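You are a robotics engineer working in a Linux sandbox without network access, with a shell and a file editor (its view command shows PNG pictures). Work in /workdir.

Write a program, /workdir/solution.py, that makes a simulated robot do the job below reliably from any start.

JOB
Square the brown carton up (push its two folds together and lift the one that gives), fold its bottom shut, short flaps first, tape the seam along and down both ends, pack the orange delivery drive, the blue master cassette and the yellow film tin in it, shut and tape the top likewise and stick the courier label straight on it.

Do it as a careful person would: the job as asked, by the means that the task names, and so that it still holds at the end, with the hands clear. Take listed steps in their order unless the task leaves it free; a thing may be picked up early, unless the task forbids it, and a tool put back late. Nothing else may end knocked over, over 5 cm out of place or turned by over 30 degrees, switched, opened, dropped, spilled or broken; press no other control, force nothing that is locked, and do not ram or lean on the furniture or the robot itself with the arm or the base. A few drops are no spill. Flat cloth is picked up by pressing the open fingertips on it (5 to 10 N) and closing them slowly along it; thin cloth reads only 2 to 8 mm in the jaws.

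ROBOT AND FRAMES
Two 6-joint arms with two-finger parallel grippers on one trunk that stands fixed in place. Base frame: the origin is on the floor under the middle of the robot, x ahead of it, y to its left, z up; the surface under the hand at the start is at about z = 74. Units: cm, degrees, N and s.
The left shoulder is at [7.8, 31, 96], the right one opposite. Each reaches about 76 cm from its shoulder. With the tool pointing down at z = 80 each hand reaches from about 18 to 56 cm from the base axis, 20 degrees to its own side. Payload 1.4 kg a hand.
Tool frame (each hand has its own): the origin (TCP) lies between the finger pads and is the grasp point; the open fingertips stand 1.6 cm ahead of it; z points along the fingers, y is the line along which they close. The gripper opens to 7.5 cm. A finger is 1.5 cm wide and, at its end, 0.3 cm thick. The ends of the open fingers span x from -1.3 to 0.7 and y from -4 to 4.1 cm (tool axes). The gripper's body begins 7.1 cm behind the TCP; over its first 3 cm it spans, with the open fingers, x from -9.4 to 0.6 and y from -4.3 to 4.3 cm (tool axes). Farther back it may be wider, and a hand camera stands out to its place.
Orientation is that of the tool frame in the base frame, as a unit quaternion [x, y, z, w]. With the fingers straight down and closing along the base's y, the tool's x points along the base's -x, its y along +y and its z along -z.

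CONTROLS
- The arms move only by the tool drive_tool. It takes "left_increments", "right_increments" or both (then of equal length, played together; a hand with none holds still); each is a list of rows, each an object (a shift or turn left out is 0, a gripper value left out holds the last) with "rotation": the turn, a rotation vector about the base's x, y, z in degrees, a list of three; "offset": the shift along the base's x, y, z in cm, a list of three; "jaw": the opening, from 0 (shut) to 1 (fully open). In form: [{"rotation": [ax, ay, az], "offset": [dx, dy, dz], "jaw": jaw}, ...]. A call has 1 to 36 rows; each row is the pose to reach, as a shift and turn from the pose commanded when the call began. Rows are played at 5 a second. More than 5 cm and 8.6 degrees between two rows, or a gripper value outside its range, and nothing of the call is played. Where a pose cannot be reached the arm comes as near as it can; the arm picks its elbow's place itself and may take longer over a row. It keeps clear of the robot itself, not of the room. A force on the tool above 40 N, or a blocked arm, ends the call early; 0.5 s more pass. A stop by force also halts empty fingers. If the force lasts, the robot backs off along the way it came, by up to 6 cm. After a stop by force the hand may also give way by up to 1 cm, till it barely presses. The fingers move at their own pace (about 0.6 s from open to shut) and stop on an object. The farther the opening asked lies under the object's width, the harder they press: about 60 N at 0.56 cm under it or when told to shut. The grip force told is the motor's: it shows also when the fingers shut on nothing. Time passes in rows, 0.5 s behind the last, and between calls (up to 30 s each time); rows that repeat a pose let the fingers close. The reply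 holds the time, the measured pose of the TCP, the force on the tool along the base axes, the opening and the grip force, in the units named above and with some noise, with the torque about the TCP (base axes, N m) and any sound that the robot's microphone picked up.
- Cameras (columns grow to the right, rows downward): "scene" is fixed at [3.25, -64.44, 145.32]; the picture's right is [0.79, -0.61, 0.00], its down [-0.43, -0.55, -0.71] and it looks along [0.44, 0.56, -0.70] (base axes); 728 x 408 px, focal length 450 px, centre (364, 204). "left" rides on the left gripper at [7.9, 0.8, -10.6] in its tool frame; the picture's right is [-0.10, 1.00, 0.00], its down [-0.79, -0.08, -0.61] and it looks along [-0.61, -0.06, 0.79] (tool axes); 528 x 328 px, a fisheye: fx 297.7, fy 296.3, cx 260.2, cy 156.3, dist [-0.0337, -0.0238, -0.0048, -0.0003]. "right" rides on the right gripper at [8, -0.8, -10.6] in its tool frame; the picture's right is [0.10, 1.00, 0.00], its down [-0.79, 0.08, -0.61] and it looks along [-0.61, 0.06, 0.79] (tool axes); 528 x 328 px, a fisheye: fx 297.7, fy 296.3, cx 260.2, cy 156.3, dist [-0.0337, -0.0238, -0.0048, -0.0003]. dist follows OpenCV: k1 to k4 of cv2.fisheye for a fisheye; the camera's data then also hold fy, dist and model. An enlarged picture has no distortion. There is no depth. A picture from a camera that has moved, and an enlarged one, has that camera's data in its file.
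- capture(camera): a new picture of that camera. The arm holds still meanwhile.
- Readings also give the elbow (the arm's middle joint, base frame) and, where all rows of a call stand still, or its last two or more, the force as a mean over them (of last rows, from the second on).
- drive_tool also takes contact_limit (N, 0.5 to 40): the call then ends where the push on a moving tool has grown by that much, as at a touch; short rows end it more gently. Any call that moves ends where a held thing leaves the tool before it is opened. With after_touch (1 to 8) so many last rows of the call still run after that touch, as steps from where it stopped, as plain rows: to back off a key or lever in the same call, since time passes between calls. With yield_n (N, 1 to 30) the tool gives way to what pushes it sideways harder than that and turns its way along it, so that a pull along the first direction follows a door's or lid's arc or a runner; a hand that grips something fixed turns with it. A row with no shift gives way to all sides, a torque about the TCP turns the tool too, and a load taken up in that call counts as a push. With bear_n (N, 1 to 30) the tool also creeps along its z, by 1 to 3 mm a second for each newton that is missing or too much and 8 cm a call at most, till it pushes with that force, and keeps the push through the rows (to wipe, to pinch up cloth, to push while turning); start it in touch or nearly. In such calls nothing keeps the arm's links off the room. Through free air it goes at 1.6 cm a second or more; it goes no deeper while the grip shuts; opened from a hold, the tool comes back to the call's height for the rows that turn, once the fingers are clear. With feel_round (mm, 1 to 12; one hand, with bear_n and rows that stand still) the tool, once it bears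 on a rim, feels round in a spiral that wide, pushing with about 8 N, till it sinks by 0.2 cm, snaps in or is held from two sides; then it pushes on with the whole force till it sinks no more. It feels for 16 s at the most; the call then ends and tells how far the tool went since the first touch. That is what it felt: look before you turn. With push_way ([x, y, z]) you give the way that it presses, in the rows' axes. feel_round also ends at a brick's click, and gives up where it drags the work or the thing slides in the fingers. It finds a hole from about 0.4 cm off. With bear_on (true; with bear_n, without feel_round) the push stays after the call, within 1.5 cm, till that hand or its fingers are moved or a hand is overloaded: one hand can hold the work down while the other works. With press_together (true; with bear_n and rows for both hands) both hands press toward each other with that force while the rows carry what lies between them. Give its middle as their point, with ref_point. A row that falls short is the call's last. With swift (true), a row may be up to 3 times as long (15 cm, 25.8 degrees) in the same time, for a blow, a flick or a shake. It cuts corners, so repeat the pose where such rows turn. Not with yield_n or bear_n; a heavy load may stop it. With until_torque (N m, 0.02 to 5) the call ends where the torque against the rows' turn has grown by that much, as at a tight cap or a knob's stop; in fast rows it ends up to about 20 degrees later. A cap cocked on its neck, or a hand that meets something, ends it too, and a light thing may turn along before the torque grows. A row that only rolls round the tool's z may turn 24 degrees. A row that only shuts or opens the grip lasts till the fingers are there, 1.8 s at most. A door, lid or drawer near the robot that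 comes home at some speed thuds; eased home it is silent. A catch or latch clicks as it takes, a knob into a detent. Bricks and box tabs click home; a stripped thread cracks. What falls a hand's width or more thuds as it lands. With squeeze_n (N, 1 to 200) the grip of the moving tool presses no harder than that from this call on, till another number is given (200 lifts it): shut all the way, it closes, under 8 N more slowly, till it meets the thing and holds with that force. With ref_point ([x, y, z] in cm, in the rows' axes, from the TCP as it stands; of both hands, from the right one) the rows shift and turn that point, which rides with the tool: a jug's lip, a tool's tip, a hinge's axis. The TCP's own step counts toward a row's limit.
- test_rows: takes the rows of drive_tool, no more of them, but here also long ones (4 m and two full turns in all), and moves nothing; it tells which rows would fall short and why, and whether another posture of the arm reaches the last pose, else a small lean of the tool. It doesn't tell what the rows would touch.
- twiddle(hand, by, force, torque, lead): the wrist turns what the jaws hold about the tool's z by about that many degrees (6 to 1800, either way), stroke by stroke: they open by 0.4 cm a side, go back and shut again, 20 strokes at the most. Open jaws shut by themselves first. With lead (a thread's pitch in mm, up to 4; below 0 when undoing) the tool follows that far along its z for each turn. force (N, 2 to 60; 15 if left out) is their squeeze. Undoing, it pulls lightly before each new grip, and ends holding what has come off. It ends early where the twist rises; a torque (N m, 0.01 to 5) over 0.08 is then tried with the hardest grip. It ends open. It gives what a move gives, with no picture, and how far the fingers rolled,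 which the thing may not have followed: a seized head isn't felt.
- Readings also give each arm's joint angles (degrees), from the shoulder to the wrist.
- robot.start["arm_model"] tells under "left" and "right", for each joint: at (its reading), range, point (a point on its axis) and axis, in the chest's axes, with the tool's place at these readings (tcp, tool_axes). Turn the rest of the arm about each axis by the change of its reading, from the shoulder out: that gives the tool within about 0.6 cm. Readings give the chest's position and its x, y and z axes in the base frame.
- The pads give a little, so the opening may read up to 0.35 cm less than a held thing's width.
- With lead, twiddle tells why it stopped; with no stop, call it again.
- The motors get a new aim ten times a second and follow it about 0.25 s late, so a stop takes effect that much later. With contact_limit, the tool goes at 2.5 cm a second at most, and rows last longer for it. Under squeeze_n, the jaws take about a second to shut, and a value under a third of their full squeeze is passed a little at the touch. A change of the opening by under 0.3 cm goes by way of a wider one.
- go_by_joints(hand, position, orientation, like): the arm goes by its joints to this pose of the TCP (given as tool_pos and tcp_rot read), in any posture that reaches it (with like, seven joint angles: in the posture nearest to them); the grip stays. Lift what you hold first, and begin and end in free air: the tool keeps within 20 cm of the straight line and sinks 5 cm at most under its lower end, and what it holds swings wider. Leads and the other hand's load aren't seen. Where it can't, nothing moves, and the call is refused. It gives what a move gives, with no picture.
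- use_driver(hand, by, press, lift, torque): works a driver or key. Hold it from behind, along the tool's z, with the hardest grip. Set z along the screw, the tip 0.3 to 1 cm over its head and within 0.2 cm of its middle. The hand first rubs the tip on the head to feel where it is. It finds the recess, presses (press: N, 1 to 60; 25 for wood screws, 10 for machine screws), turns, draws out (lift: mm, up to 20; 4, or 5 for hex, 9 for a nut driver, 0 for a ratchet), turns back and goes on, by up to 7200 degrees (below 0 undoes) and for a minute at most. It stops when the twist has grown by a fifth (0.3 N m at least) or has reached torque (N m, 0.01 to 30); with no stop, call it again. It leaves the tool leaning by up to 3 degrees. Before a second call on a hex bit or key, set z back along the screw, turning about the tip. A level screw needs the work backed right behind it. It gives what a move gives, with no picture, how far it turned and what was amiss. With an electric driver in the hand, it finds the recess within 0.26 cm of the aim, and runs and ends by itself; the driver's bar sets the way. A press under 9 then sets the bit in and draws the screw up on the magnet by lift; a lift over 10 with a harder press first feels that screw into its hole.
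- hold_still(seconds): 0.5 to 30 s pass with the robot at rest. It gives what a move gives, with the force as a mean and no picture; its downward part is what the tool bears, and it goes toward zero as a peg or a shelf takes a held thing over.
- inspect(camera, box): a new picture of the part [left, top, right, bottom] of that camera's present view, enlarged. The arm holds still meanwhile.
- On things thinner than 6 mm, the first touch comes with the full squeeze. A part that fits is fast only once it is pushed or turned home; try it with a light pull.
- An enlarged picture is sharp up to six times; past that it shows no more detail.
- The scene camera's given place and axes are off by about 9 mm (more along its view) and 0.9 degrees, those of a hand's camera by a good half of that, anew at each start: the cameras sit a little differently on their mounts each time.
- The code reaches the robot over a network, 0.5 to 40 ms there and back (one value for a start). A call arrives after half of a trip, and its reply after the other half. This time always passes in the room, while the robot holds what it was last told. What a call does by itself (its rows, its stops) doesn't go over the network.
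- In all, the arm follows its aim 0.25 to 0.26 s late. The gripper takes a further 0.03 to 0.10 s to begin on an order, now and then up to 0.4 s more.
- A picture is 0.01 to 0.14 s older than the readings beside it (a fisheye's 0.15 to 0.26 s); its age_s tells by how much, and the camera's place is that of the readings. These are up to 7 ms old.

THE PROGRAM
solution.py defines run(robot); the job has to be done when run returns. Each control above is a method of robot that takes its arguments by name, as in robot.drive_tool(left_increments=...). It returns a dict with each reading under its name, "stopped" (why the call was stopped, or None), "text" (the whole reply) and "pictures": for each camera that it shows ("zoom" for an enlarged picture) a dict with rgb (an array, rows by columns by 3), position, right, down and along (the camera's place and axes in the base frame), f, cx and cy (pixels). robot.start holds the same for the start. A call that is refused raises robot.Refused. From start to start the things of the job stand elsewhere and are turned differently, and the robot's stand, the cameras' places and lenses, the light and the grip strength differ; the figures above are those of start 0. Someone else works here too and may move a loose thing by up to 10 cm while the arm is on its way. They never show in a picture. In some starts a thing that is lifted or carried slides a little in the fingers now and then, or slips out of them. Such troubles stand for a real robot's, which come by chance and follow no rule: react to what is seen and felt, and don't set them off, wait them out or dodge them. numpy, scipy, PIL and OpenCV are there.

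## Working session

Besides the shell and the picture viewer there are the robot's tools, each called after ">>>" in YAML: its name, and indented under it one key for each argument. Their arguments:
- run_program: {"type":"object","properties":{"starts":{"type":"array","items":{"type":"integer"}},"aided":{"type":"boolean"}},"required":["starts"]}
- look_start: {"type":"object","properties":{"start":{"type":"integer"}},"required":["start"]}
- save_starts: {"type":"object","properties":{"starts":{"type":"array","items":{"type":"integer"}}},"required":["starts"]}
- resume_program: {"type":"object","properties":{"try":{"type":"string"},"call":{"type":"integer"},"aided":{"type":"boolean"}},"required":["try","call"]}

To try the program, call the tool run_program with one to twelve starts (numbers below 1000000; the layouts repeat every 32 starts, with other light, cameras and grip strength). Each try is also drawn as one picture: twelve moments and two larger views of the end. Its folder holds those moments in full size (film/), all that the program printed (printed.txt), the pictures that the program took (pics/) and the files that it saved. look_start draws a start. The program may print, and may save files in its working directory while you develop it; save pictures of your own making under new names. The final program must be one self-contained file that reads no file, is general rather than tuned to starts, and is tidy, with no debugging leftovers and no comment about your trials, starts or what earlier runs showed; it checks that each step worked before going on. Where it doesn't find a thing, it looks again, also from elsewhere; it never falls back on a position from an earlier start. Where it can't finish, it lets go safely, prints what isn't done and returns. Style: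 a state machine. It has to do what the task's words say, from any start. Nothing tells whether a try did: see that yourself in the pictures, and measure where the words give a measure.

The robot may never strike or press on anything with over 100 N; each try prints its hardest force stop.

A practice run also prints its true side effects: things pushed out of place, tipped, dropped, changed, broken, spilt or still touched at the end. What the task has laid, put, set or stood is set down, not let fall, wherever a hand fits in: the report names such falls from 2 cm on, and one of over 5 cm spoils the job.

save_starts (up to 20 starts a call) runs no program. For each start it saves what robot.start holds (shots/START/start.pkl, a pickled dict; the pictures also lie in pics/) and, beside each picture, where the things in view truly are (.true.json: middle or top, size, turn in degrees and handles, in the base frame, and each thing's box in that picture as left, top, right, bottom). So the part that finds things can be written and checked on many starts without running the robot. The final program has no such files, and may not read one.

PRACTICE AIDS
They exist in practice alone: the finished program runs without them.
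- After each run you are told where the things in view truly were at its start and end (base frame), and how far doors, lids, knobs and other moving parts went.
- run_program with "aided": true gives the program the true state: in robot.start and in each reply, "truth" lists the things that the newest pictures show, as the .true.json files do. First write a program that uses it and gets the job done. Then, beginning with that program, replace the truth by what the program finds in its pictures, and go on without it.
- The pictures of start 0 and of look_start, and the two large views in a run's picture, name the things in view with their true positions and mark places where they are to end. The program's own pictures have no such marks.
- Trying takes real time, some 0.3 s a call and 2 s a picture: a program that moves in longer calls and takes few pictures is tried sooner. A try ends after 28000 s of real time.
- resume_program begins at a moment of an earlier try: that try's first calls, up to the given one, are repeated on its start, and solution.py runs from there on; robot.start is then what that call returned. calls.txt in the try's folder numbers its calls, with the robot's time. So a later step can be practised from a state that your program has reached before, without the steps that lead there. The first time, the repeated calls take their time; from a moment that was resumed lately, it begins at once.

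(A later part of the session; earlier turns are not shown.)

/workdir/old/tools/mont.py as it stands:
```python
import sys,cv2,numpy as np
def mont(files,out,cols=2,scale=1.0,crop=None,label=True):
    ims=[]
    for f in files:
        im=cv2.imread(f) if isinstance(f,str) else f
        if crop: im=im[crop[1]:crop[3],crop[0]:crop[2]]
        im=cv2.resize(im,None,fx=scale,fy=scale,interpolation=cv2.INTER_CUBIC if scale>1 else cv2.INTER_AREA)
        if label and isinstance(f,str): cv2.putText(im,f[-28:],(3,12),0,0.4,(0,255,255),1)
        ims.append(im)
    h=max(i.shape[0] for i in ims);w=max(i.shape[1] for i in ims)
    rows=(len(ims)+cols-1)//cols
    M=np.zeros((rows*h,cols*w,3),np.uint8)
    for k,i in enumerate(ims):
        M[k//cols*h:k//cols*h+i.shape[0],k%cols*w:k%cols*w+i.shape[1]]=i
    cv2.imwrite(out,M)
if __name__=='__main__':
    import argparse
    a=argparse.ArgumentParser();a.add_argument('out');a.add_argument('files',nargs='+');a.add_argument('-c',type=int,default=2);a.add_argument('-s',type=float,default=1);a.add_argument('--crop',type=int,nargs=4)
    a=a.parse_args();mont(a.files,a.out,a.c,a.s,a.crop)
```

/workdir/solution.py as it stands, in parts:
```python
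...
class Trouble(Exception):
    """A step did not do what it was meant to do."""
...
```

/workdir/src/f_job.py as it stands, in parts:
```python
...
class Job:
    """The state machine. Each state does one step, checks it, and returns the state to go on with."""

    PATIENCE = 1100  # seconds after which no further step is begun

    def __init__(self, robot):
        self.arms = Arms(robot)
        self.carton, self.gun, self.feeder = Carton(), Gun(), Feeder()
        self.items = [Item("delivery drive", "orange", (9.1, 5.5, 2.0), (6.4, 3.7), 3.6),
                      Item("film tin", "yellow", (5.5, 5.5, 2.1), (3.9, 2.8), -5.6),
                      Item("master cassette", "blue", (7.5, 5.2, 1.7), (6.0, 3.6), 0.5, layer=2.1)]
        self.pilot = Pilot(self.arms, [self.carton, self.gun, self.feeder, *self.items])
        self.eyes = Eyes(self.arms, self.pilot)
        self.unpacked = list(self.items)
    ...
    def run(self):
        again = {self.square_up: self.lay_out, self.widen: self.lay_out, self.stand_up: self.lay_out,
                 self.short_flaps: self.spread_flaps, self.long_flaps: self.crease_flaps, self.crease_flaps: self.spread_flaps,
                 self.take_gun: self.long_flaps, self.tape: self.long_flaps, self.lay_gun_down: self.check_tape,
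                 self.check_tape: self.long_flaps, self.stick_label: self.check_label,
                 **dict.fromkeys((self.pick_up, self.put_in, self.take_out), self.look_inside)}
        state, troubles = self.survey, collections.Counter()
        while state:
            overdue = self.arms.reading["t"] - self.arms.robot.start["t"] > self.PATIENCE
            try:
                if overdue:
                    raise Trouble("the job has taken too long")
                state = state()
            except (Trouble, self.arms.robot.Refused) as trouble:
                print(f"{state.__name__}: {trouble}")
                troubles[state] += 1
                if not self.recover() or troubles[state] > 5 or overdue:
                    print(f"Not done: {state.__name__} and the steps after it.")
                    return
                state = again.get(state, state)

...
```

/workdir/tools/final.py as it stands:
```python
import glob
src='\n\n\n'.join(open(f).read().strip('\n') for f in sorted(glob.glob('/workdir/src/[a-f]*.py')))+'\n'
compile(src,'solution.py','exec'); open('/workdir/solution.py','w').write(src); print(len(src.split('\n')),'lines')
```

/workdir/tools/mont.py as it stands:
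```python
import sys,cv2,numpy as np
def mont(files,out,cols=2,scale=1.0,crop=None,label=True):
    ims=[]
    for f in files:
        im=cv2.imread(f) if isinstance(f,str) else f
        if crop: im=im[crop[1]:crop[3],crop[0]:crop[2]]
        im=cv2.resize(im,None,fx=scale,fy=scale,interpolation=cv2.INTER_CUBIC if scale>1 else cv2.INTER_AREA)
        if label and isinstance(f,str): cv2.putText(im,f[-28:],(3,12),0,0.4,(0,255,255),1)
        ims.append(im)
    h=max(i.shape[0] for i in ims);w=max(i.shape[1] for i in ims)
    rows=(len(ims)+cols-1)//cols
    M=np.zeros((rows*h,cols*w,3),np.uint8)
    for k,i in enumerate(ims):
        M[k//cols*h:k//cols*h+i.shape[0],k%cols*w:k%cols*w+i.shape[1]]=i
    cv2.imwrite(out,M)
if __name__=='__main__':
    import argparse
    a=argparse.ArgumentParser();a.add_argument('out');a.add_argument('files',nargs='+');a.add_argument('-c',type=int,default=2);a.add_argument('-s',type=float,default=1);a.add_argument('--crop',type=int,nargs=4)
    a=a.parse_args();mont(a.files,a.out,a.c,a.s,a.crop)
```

View /tmp/a.png

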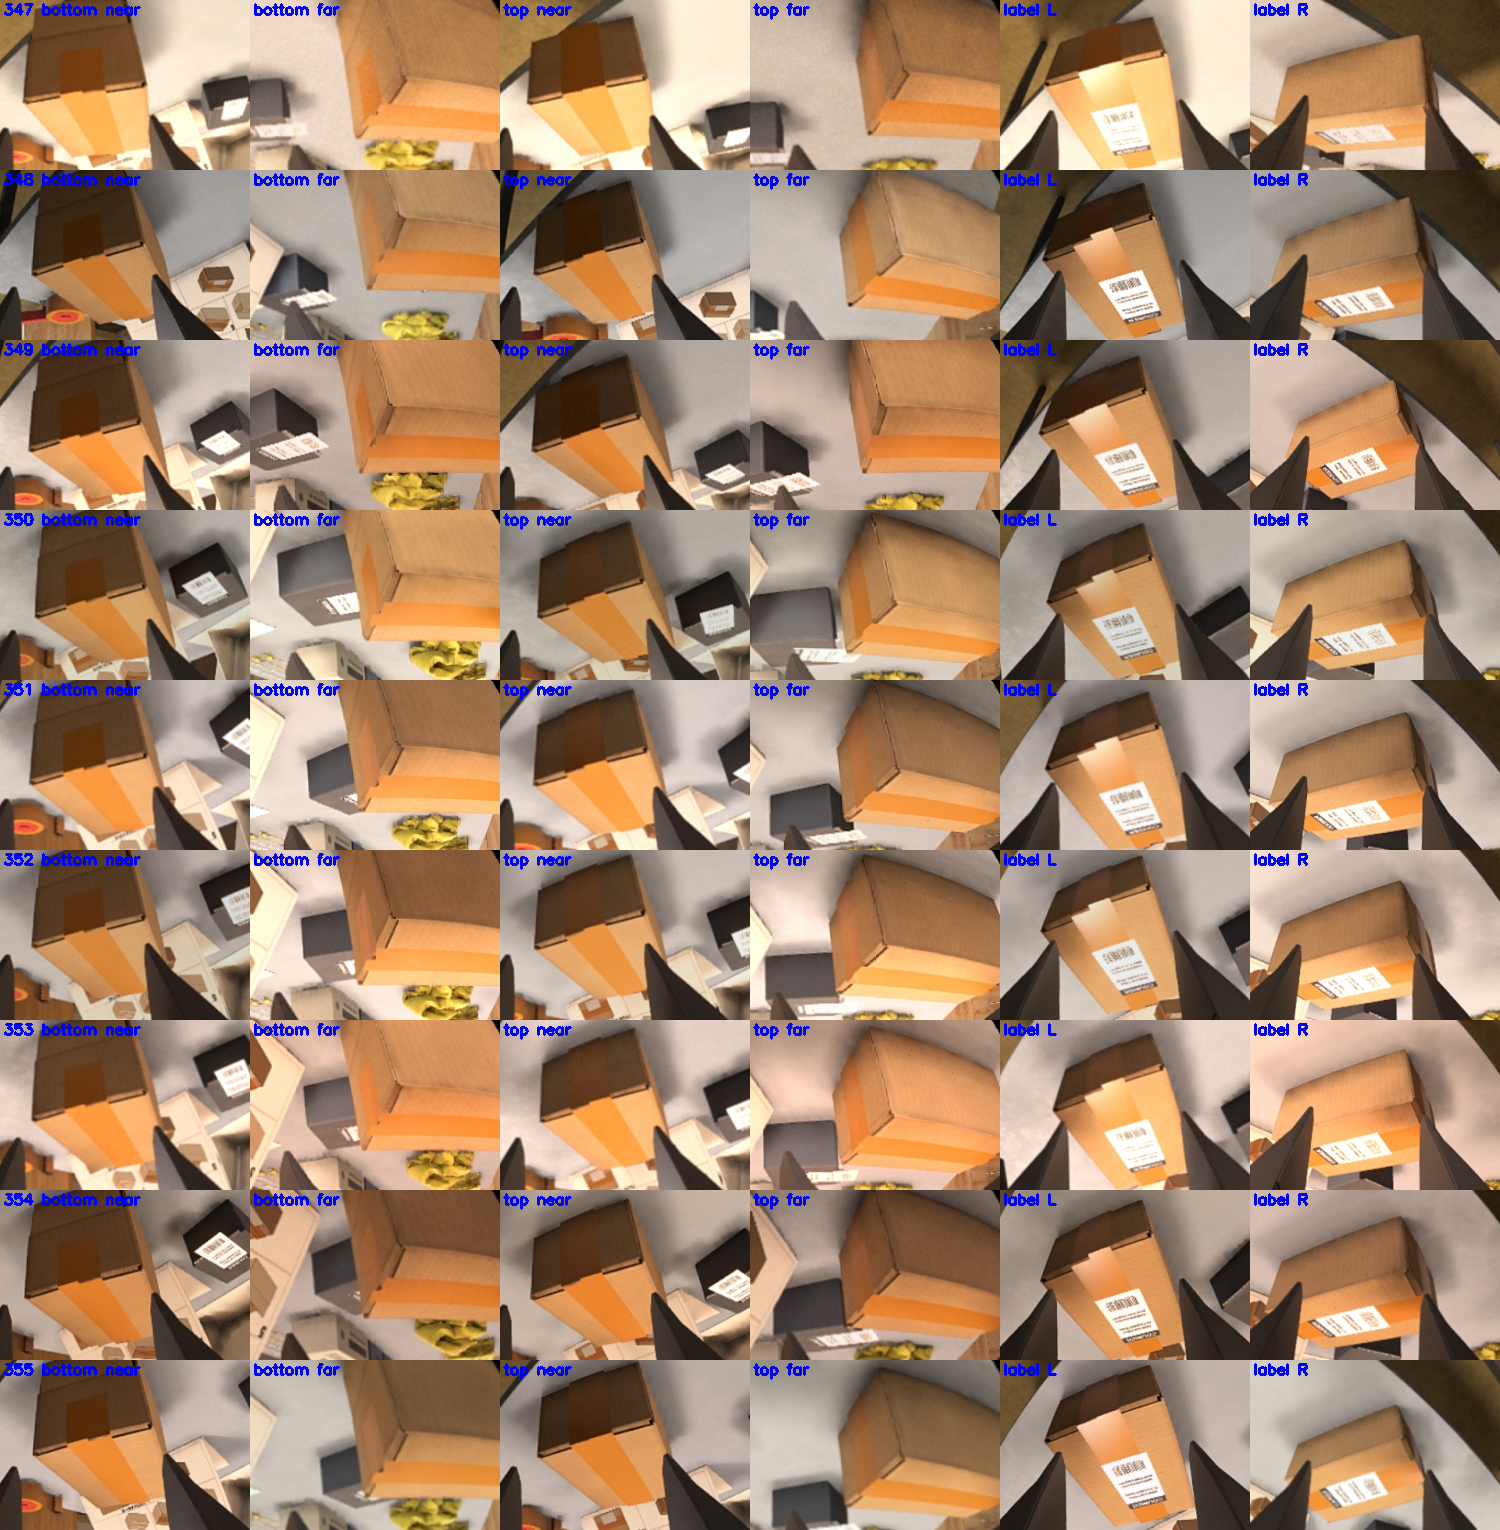

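View /workdir/runs/092_start346/film.png

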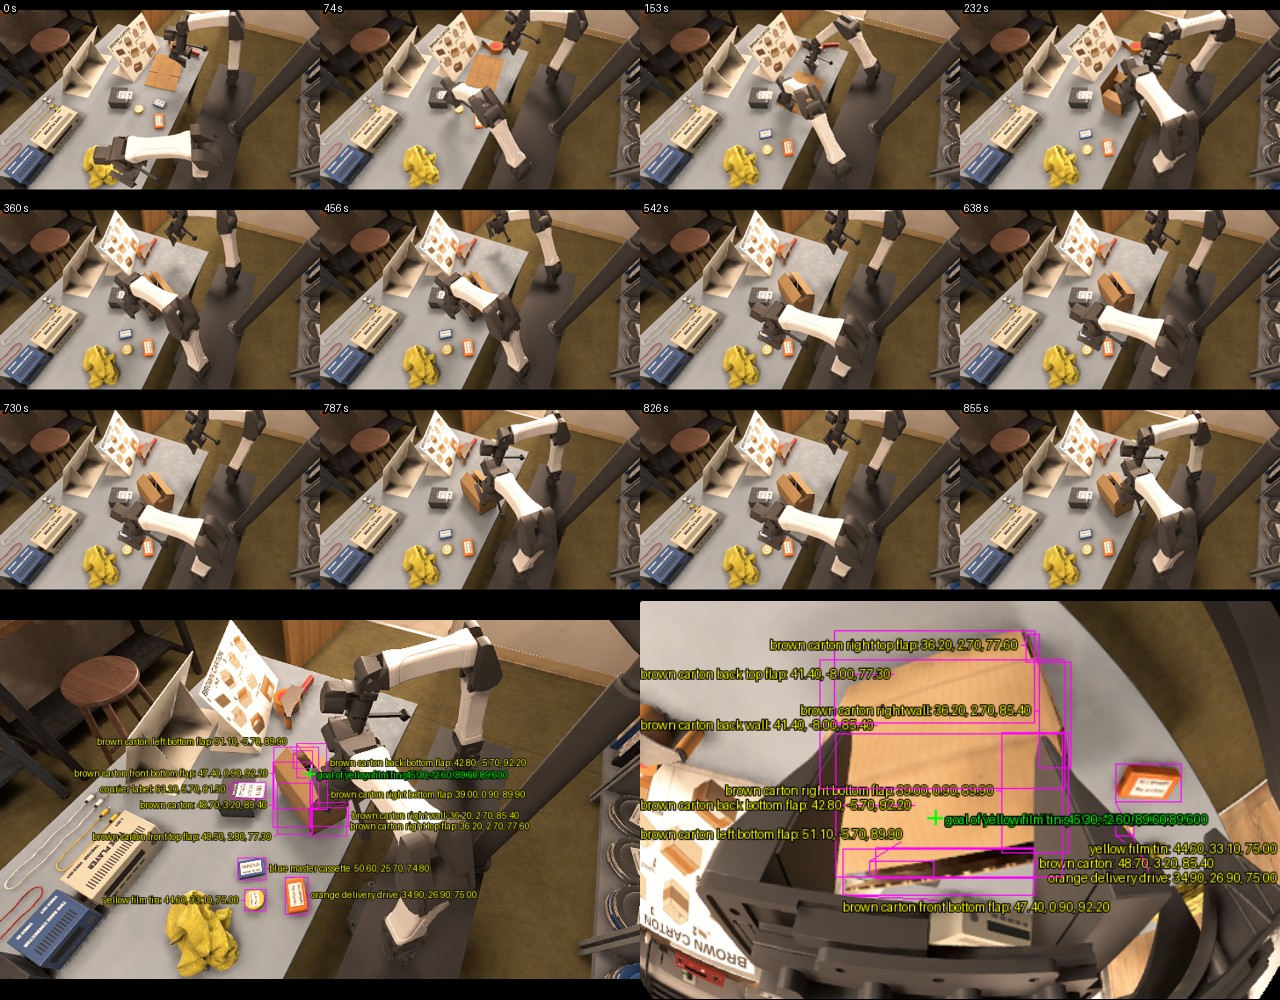

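```bash
cd /workdir; python3 - <<'E'
p='src/f_job.py'; s=open(p).read()
def rep(a,b):
    global s
    assert s.count(a)==1,a
    s=s.replace(a,b)
rep('''            overdue = self.arms.reading["t"] - self.arms.robot.start["t"] > self.PATIENCE
''','')
rep('''                if overdue:
                    raise Trouble("the job has taken too long")
''','')
rep(" or overdue:",":")
rep('''
    PATIENCE = 1100  # seconds after which no further step is begun
''','')
open(p,'w').write(s)
E
python3 tools/final.py && python3 -c "import solution; print('imports')"; diff old/final_092.py solution.py; echo "-- run loop against the 24-try version:"; diff <(sed -n '/    def run(self/,/    def recover/p' old/final_089.py) <(sed -n '/    def run(self/,/    def recover/p' solution.py) && echo identical; grep -n "truth\|open(\|imwrite\|pickle\|PATIENCE\|overdue" solution.py; cp solution.py old/final_093.py
python3 - <<'E'
import glob,sys,os,cv2
sys.path.insert(0,'tools')
from mont import mont
A=[]
for s in range(347,356):
    fs=sorted(glob.glob(f'runs/092_start{s}/pics/*.png'),key=lambda f:int(os.path.basename(f).split('_')[0])); cam=''.join(f.split('_')[-1][0] for f in fs)
    t=cam.rfind('srl'); i=cam.rfind('lll',0,t)
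    j=cam.find('s',i)
    for f in fs[j-3:j]:
        im=cv2.imread(f)[0:230,100:430]; im=(255*(im/255)**0.6).astype('uint8'); im=cv2.resize(im,(255,180),interpolation=cv2.INTER_AREA)
        cv2.putText(im,f'{s} '+os.path.basename(f)[:-4],(3,14),0,0.5,(255,0,0),2);A.append(im)
mont(A,'/tmp/a.png',6)
E
```

```text
2184 lines
imports
1273,1274d1272
<     PATIENCE = 1100  # seconds after which no further step is begun
< 
1299d1296
<             overdue = self.arms.reading["t"] - self.arms.robot.start["t"] > self.PATIENCE
1301,1302d1297
<                 if overdue:
<                     raise Trouble("the job has taken too long")
1307c1302
<                 if not self.recover() or troubles[state] > 5 or overdue:
---
>                 if not self.recover() or troubles[state] > 5:
-- run loop against the 24-try version:
identical
```

View /tmp/a.png

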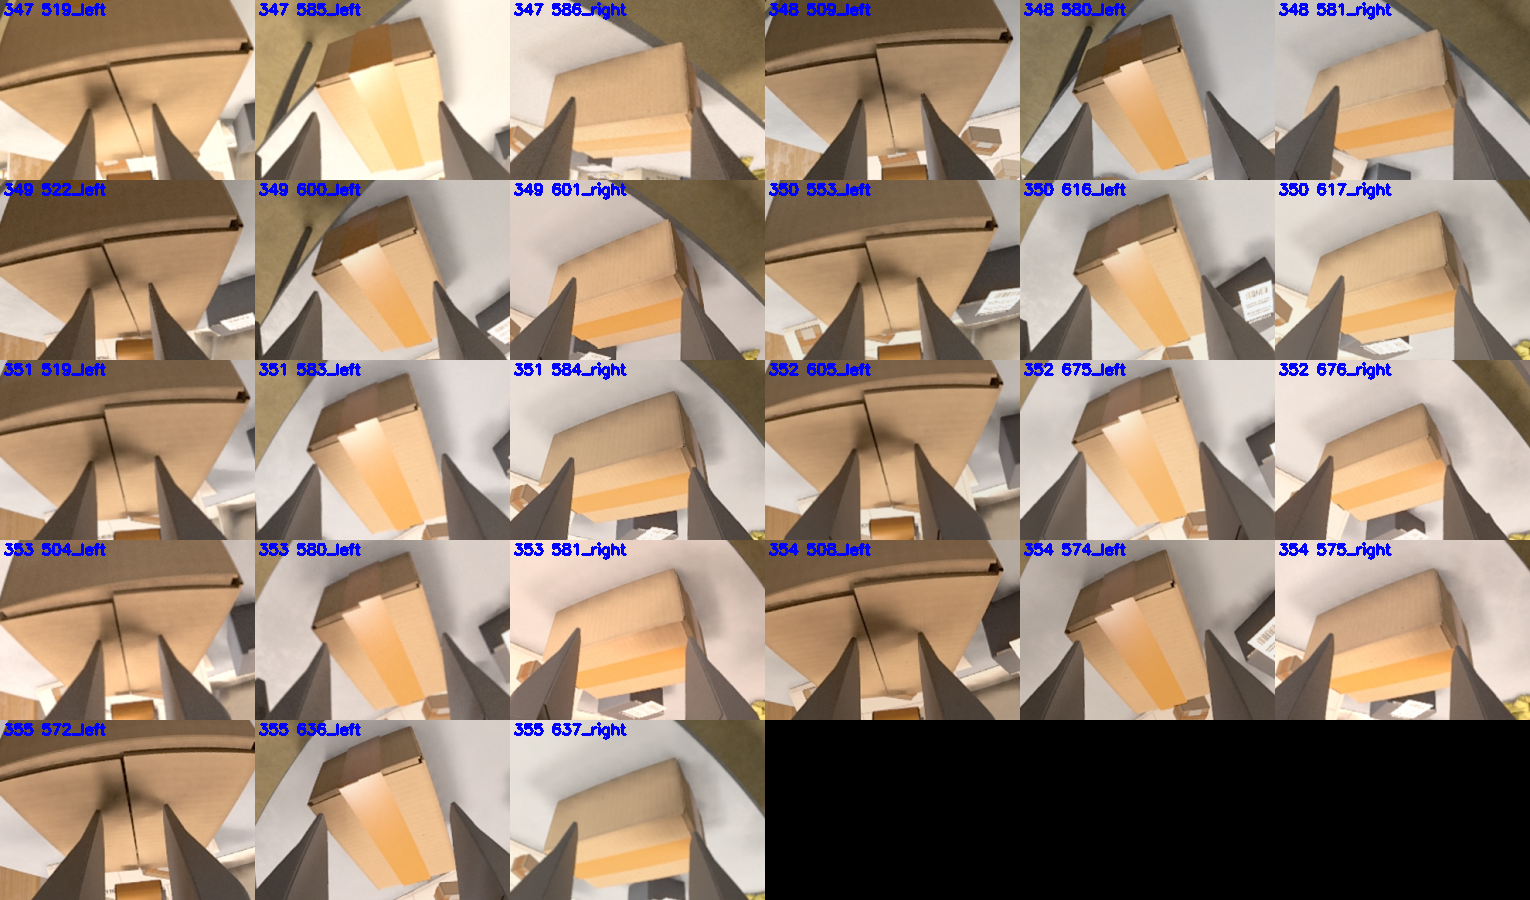

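```bash
cd /workdir; python3 - <<'E'
import glob,sys,os,cv2
sys.path.insert(0,'tools')
from mont import mont
A=[]
for s in range(347,356):
    fs=sorted(glob.glob(f'runs/092_start{s}/pics/*.png'),key=lambda f:int(os.path.basename(f).split('_')[0])); cam=''.join(f.split('_')[-1][0] for f in fs)
    t=cam.rfind('srl'); i=cam.rfind('sllll',0,t)
    for f in fs[i+4:i+6]:
        im=cv2.imread(f)[0:230,100:430]; im=(255*(im/255)**0.6).astype('uint8'); im=cv2.resize(im,(255,180),interpolation=cv2.INTER_AREA)
        cv2.putText(im,f'{s} '+os.path.basename(f)[:-4],(3,14),0,0.5,(255,0,0),2);A.append(im)
mont(A,'/tmp/a.png',6)
E
cmp solution.py old/final_093.py
```

```text
(no output)
```

View /tmp/a.png

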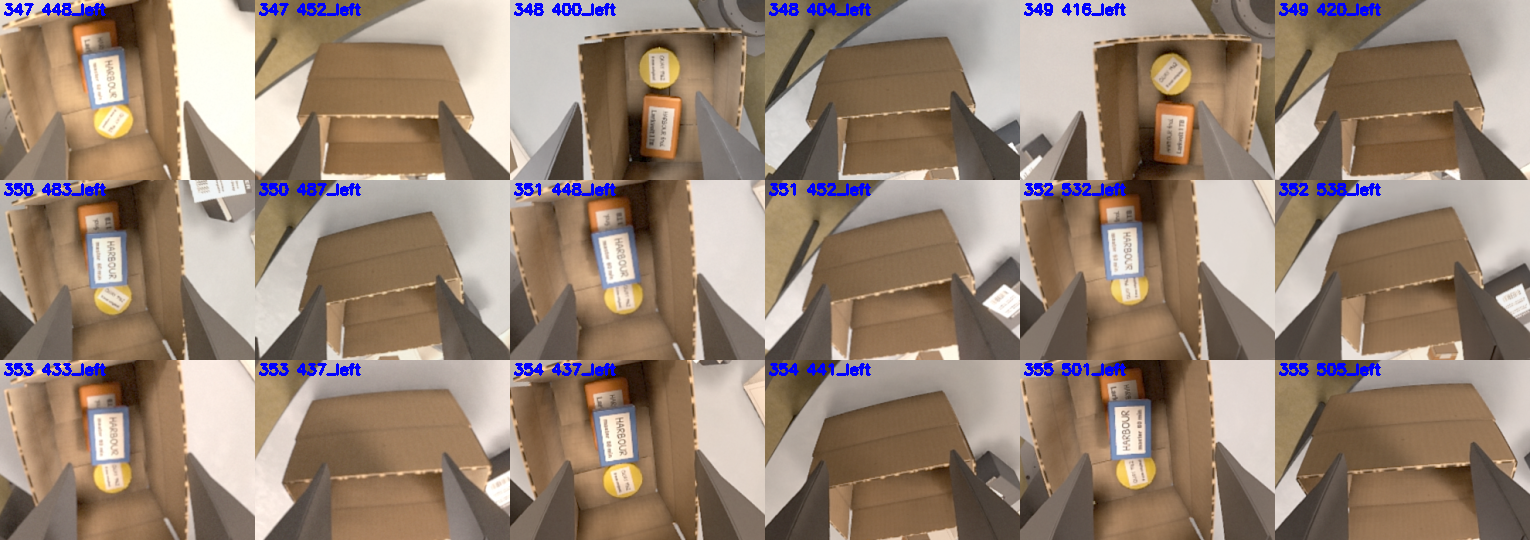

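```bash
cd /workdir; python3 - <<'E'
import glob,sys,os,cv2
sys.path.insert(0,'tools')
from mont import mont
A=[]
for s,n in ((348,407),(349,423)):
    k=lambda f:int(os.path.basename(f).split('_')[0])
    fs=[f for f in sorted(glob.glob(f'runs/092_start{s}/pics/*_left.png'),key=k) if k(f)>n][:6]
    for f in fs:
        im=cv2.imread(f)[0:230,100:430]; im=(255*(im/255)**0.6).astype('uint8'); im=cv2.resize(im,(255,180),interpolation=cv2.INTER_AREA)
        cv2.putText(im,f'{s} '+os.path.basename(f)[:-4],(3,14),0,0.5,(255,0,0),2);A.append(im)
mont(A,'/tmp/a.png',6)
E
```

```text
(no output)
```

View /tmp/a.png

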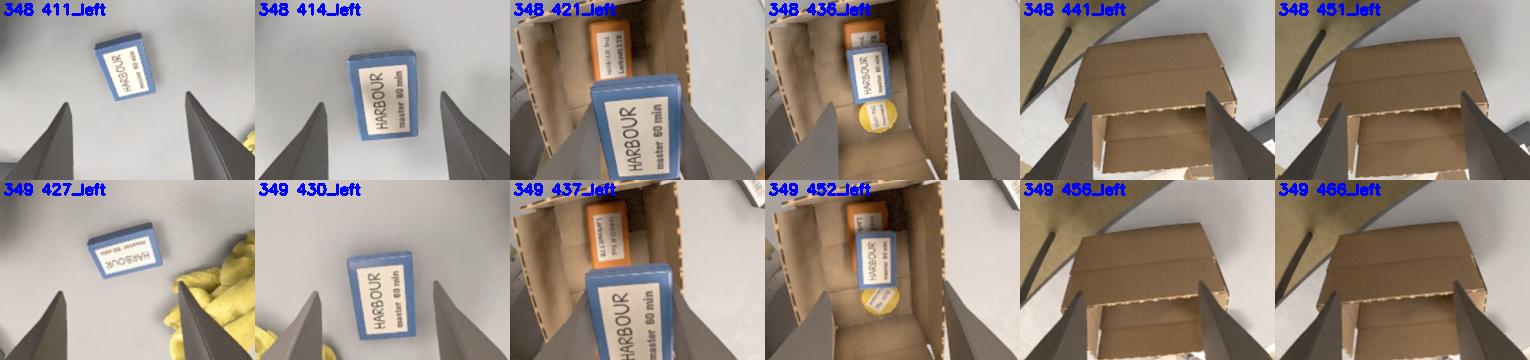

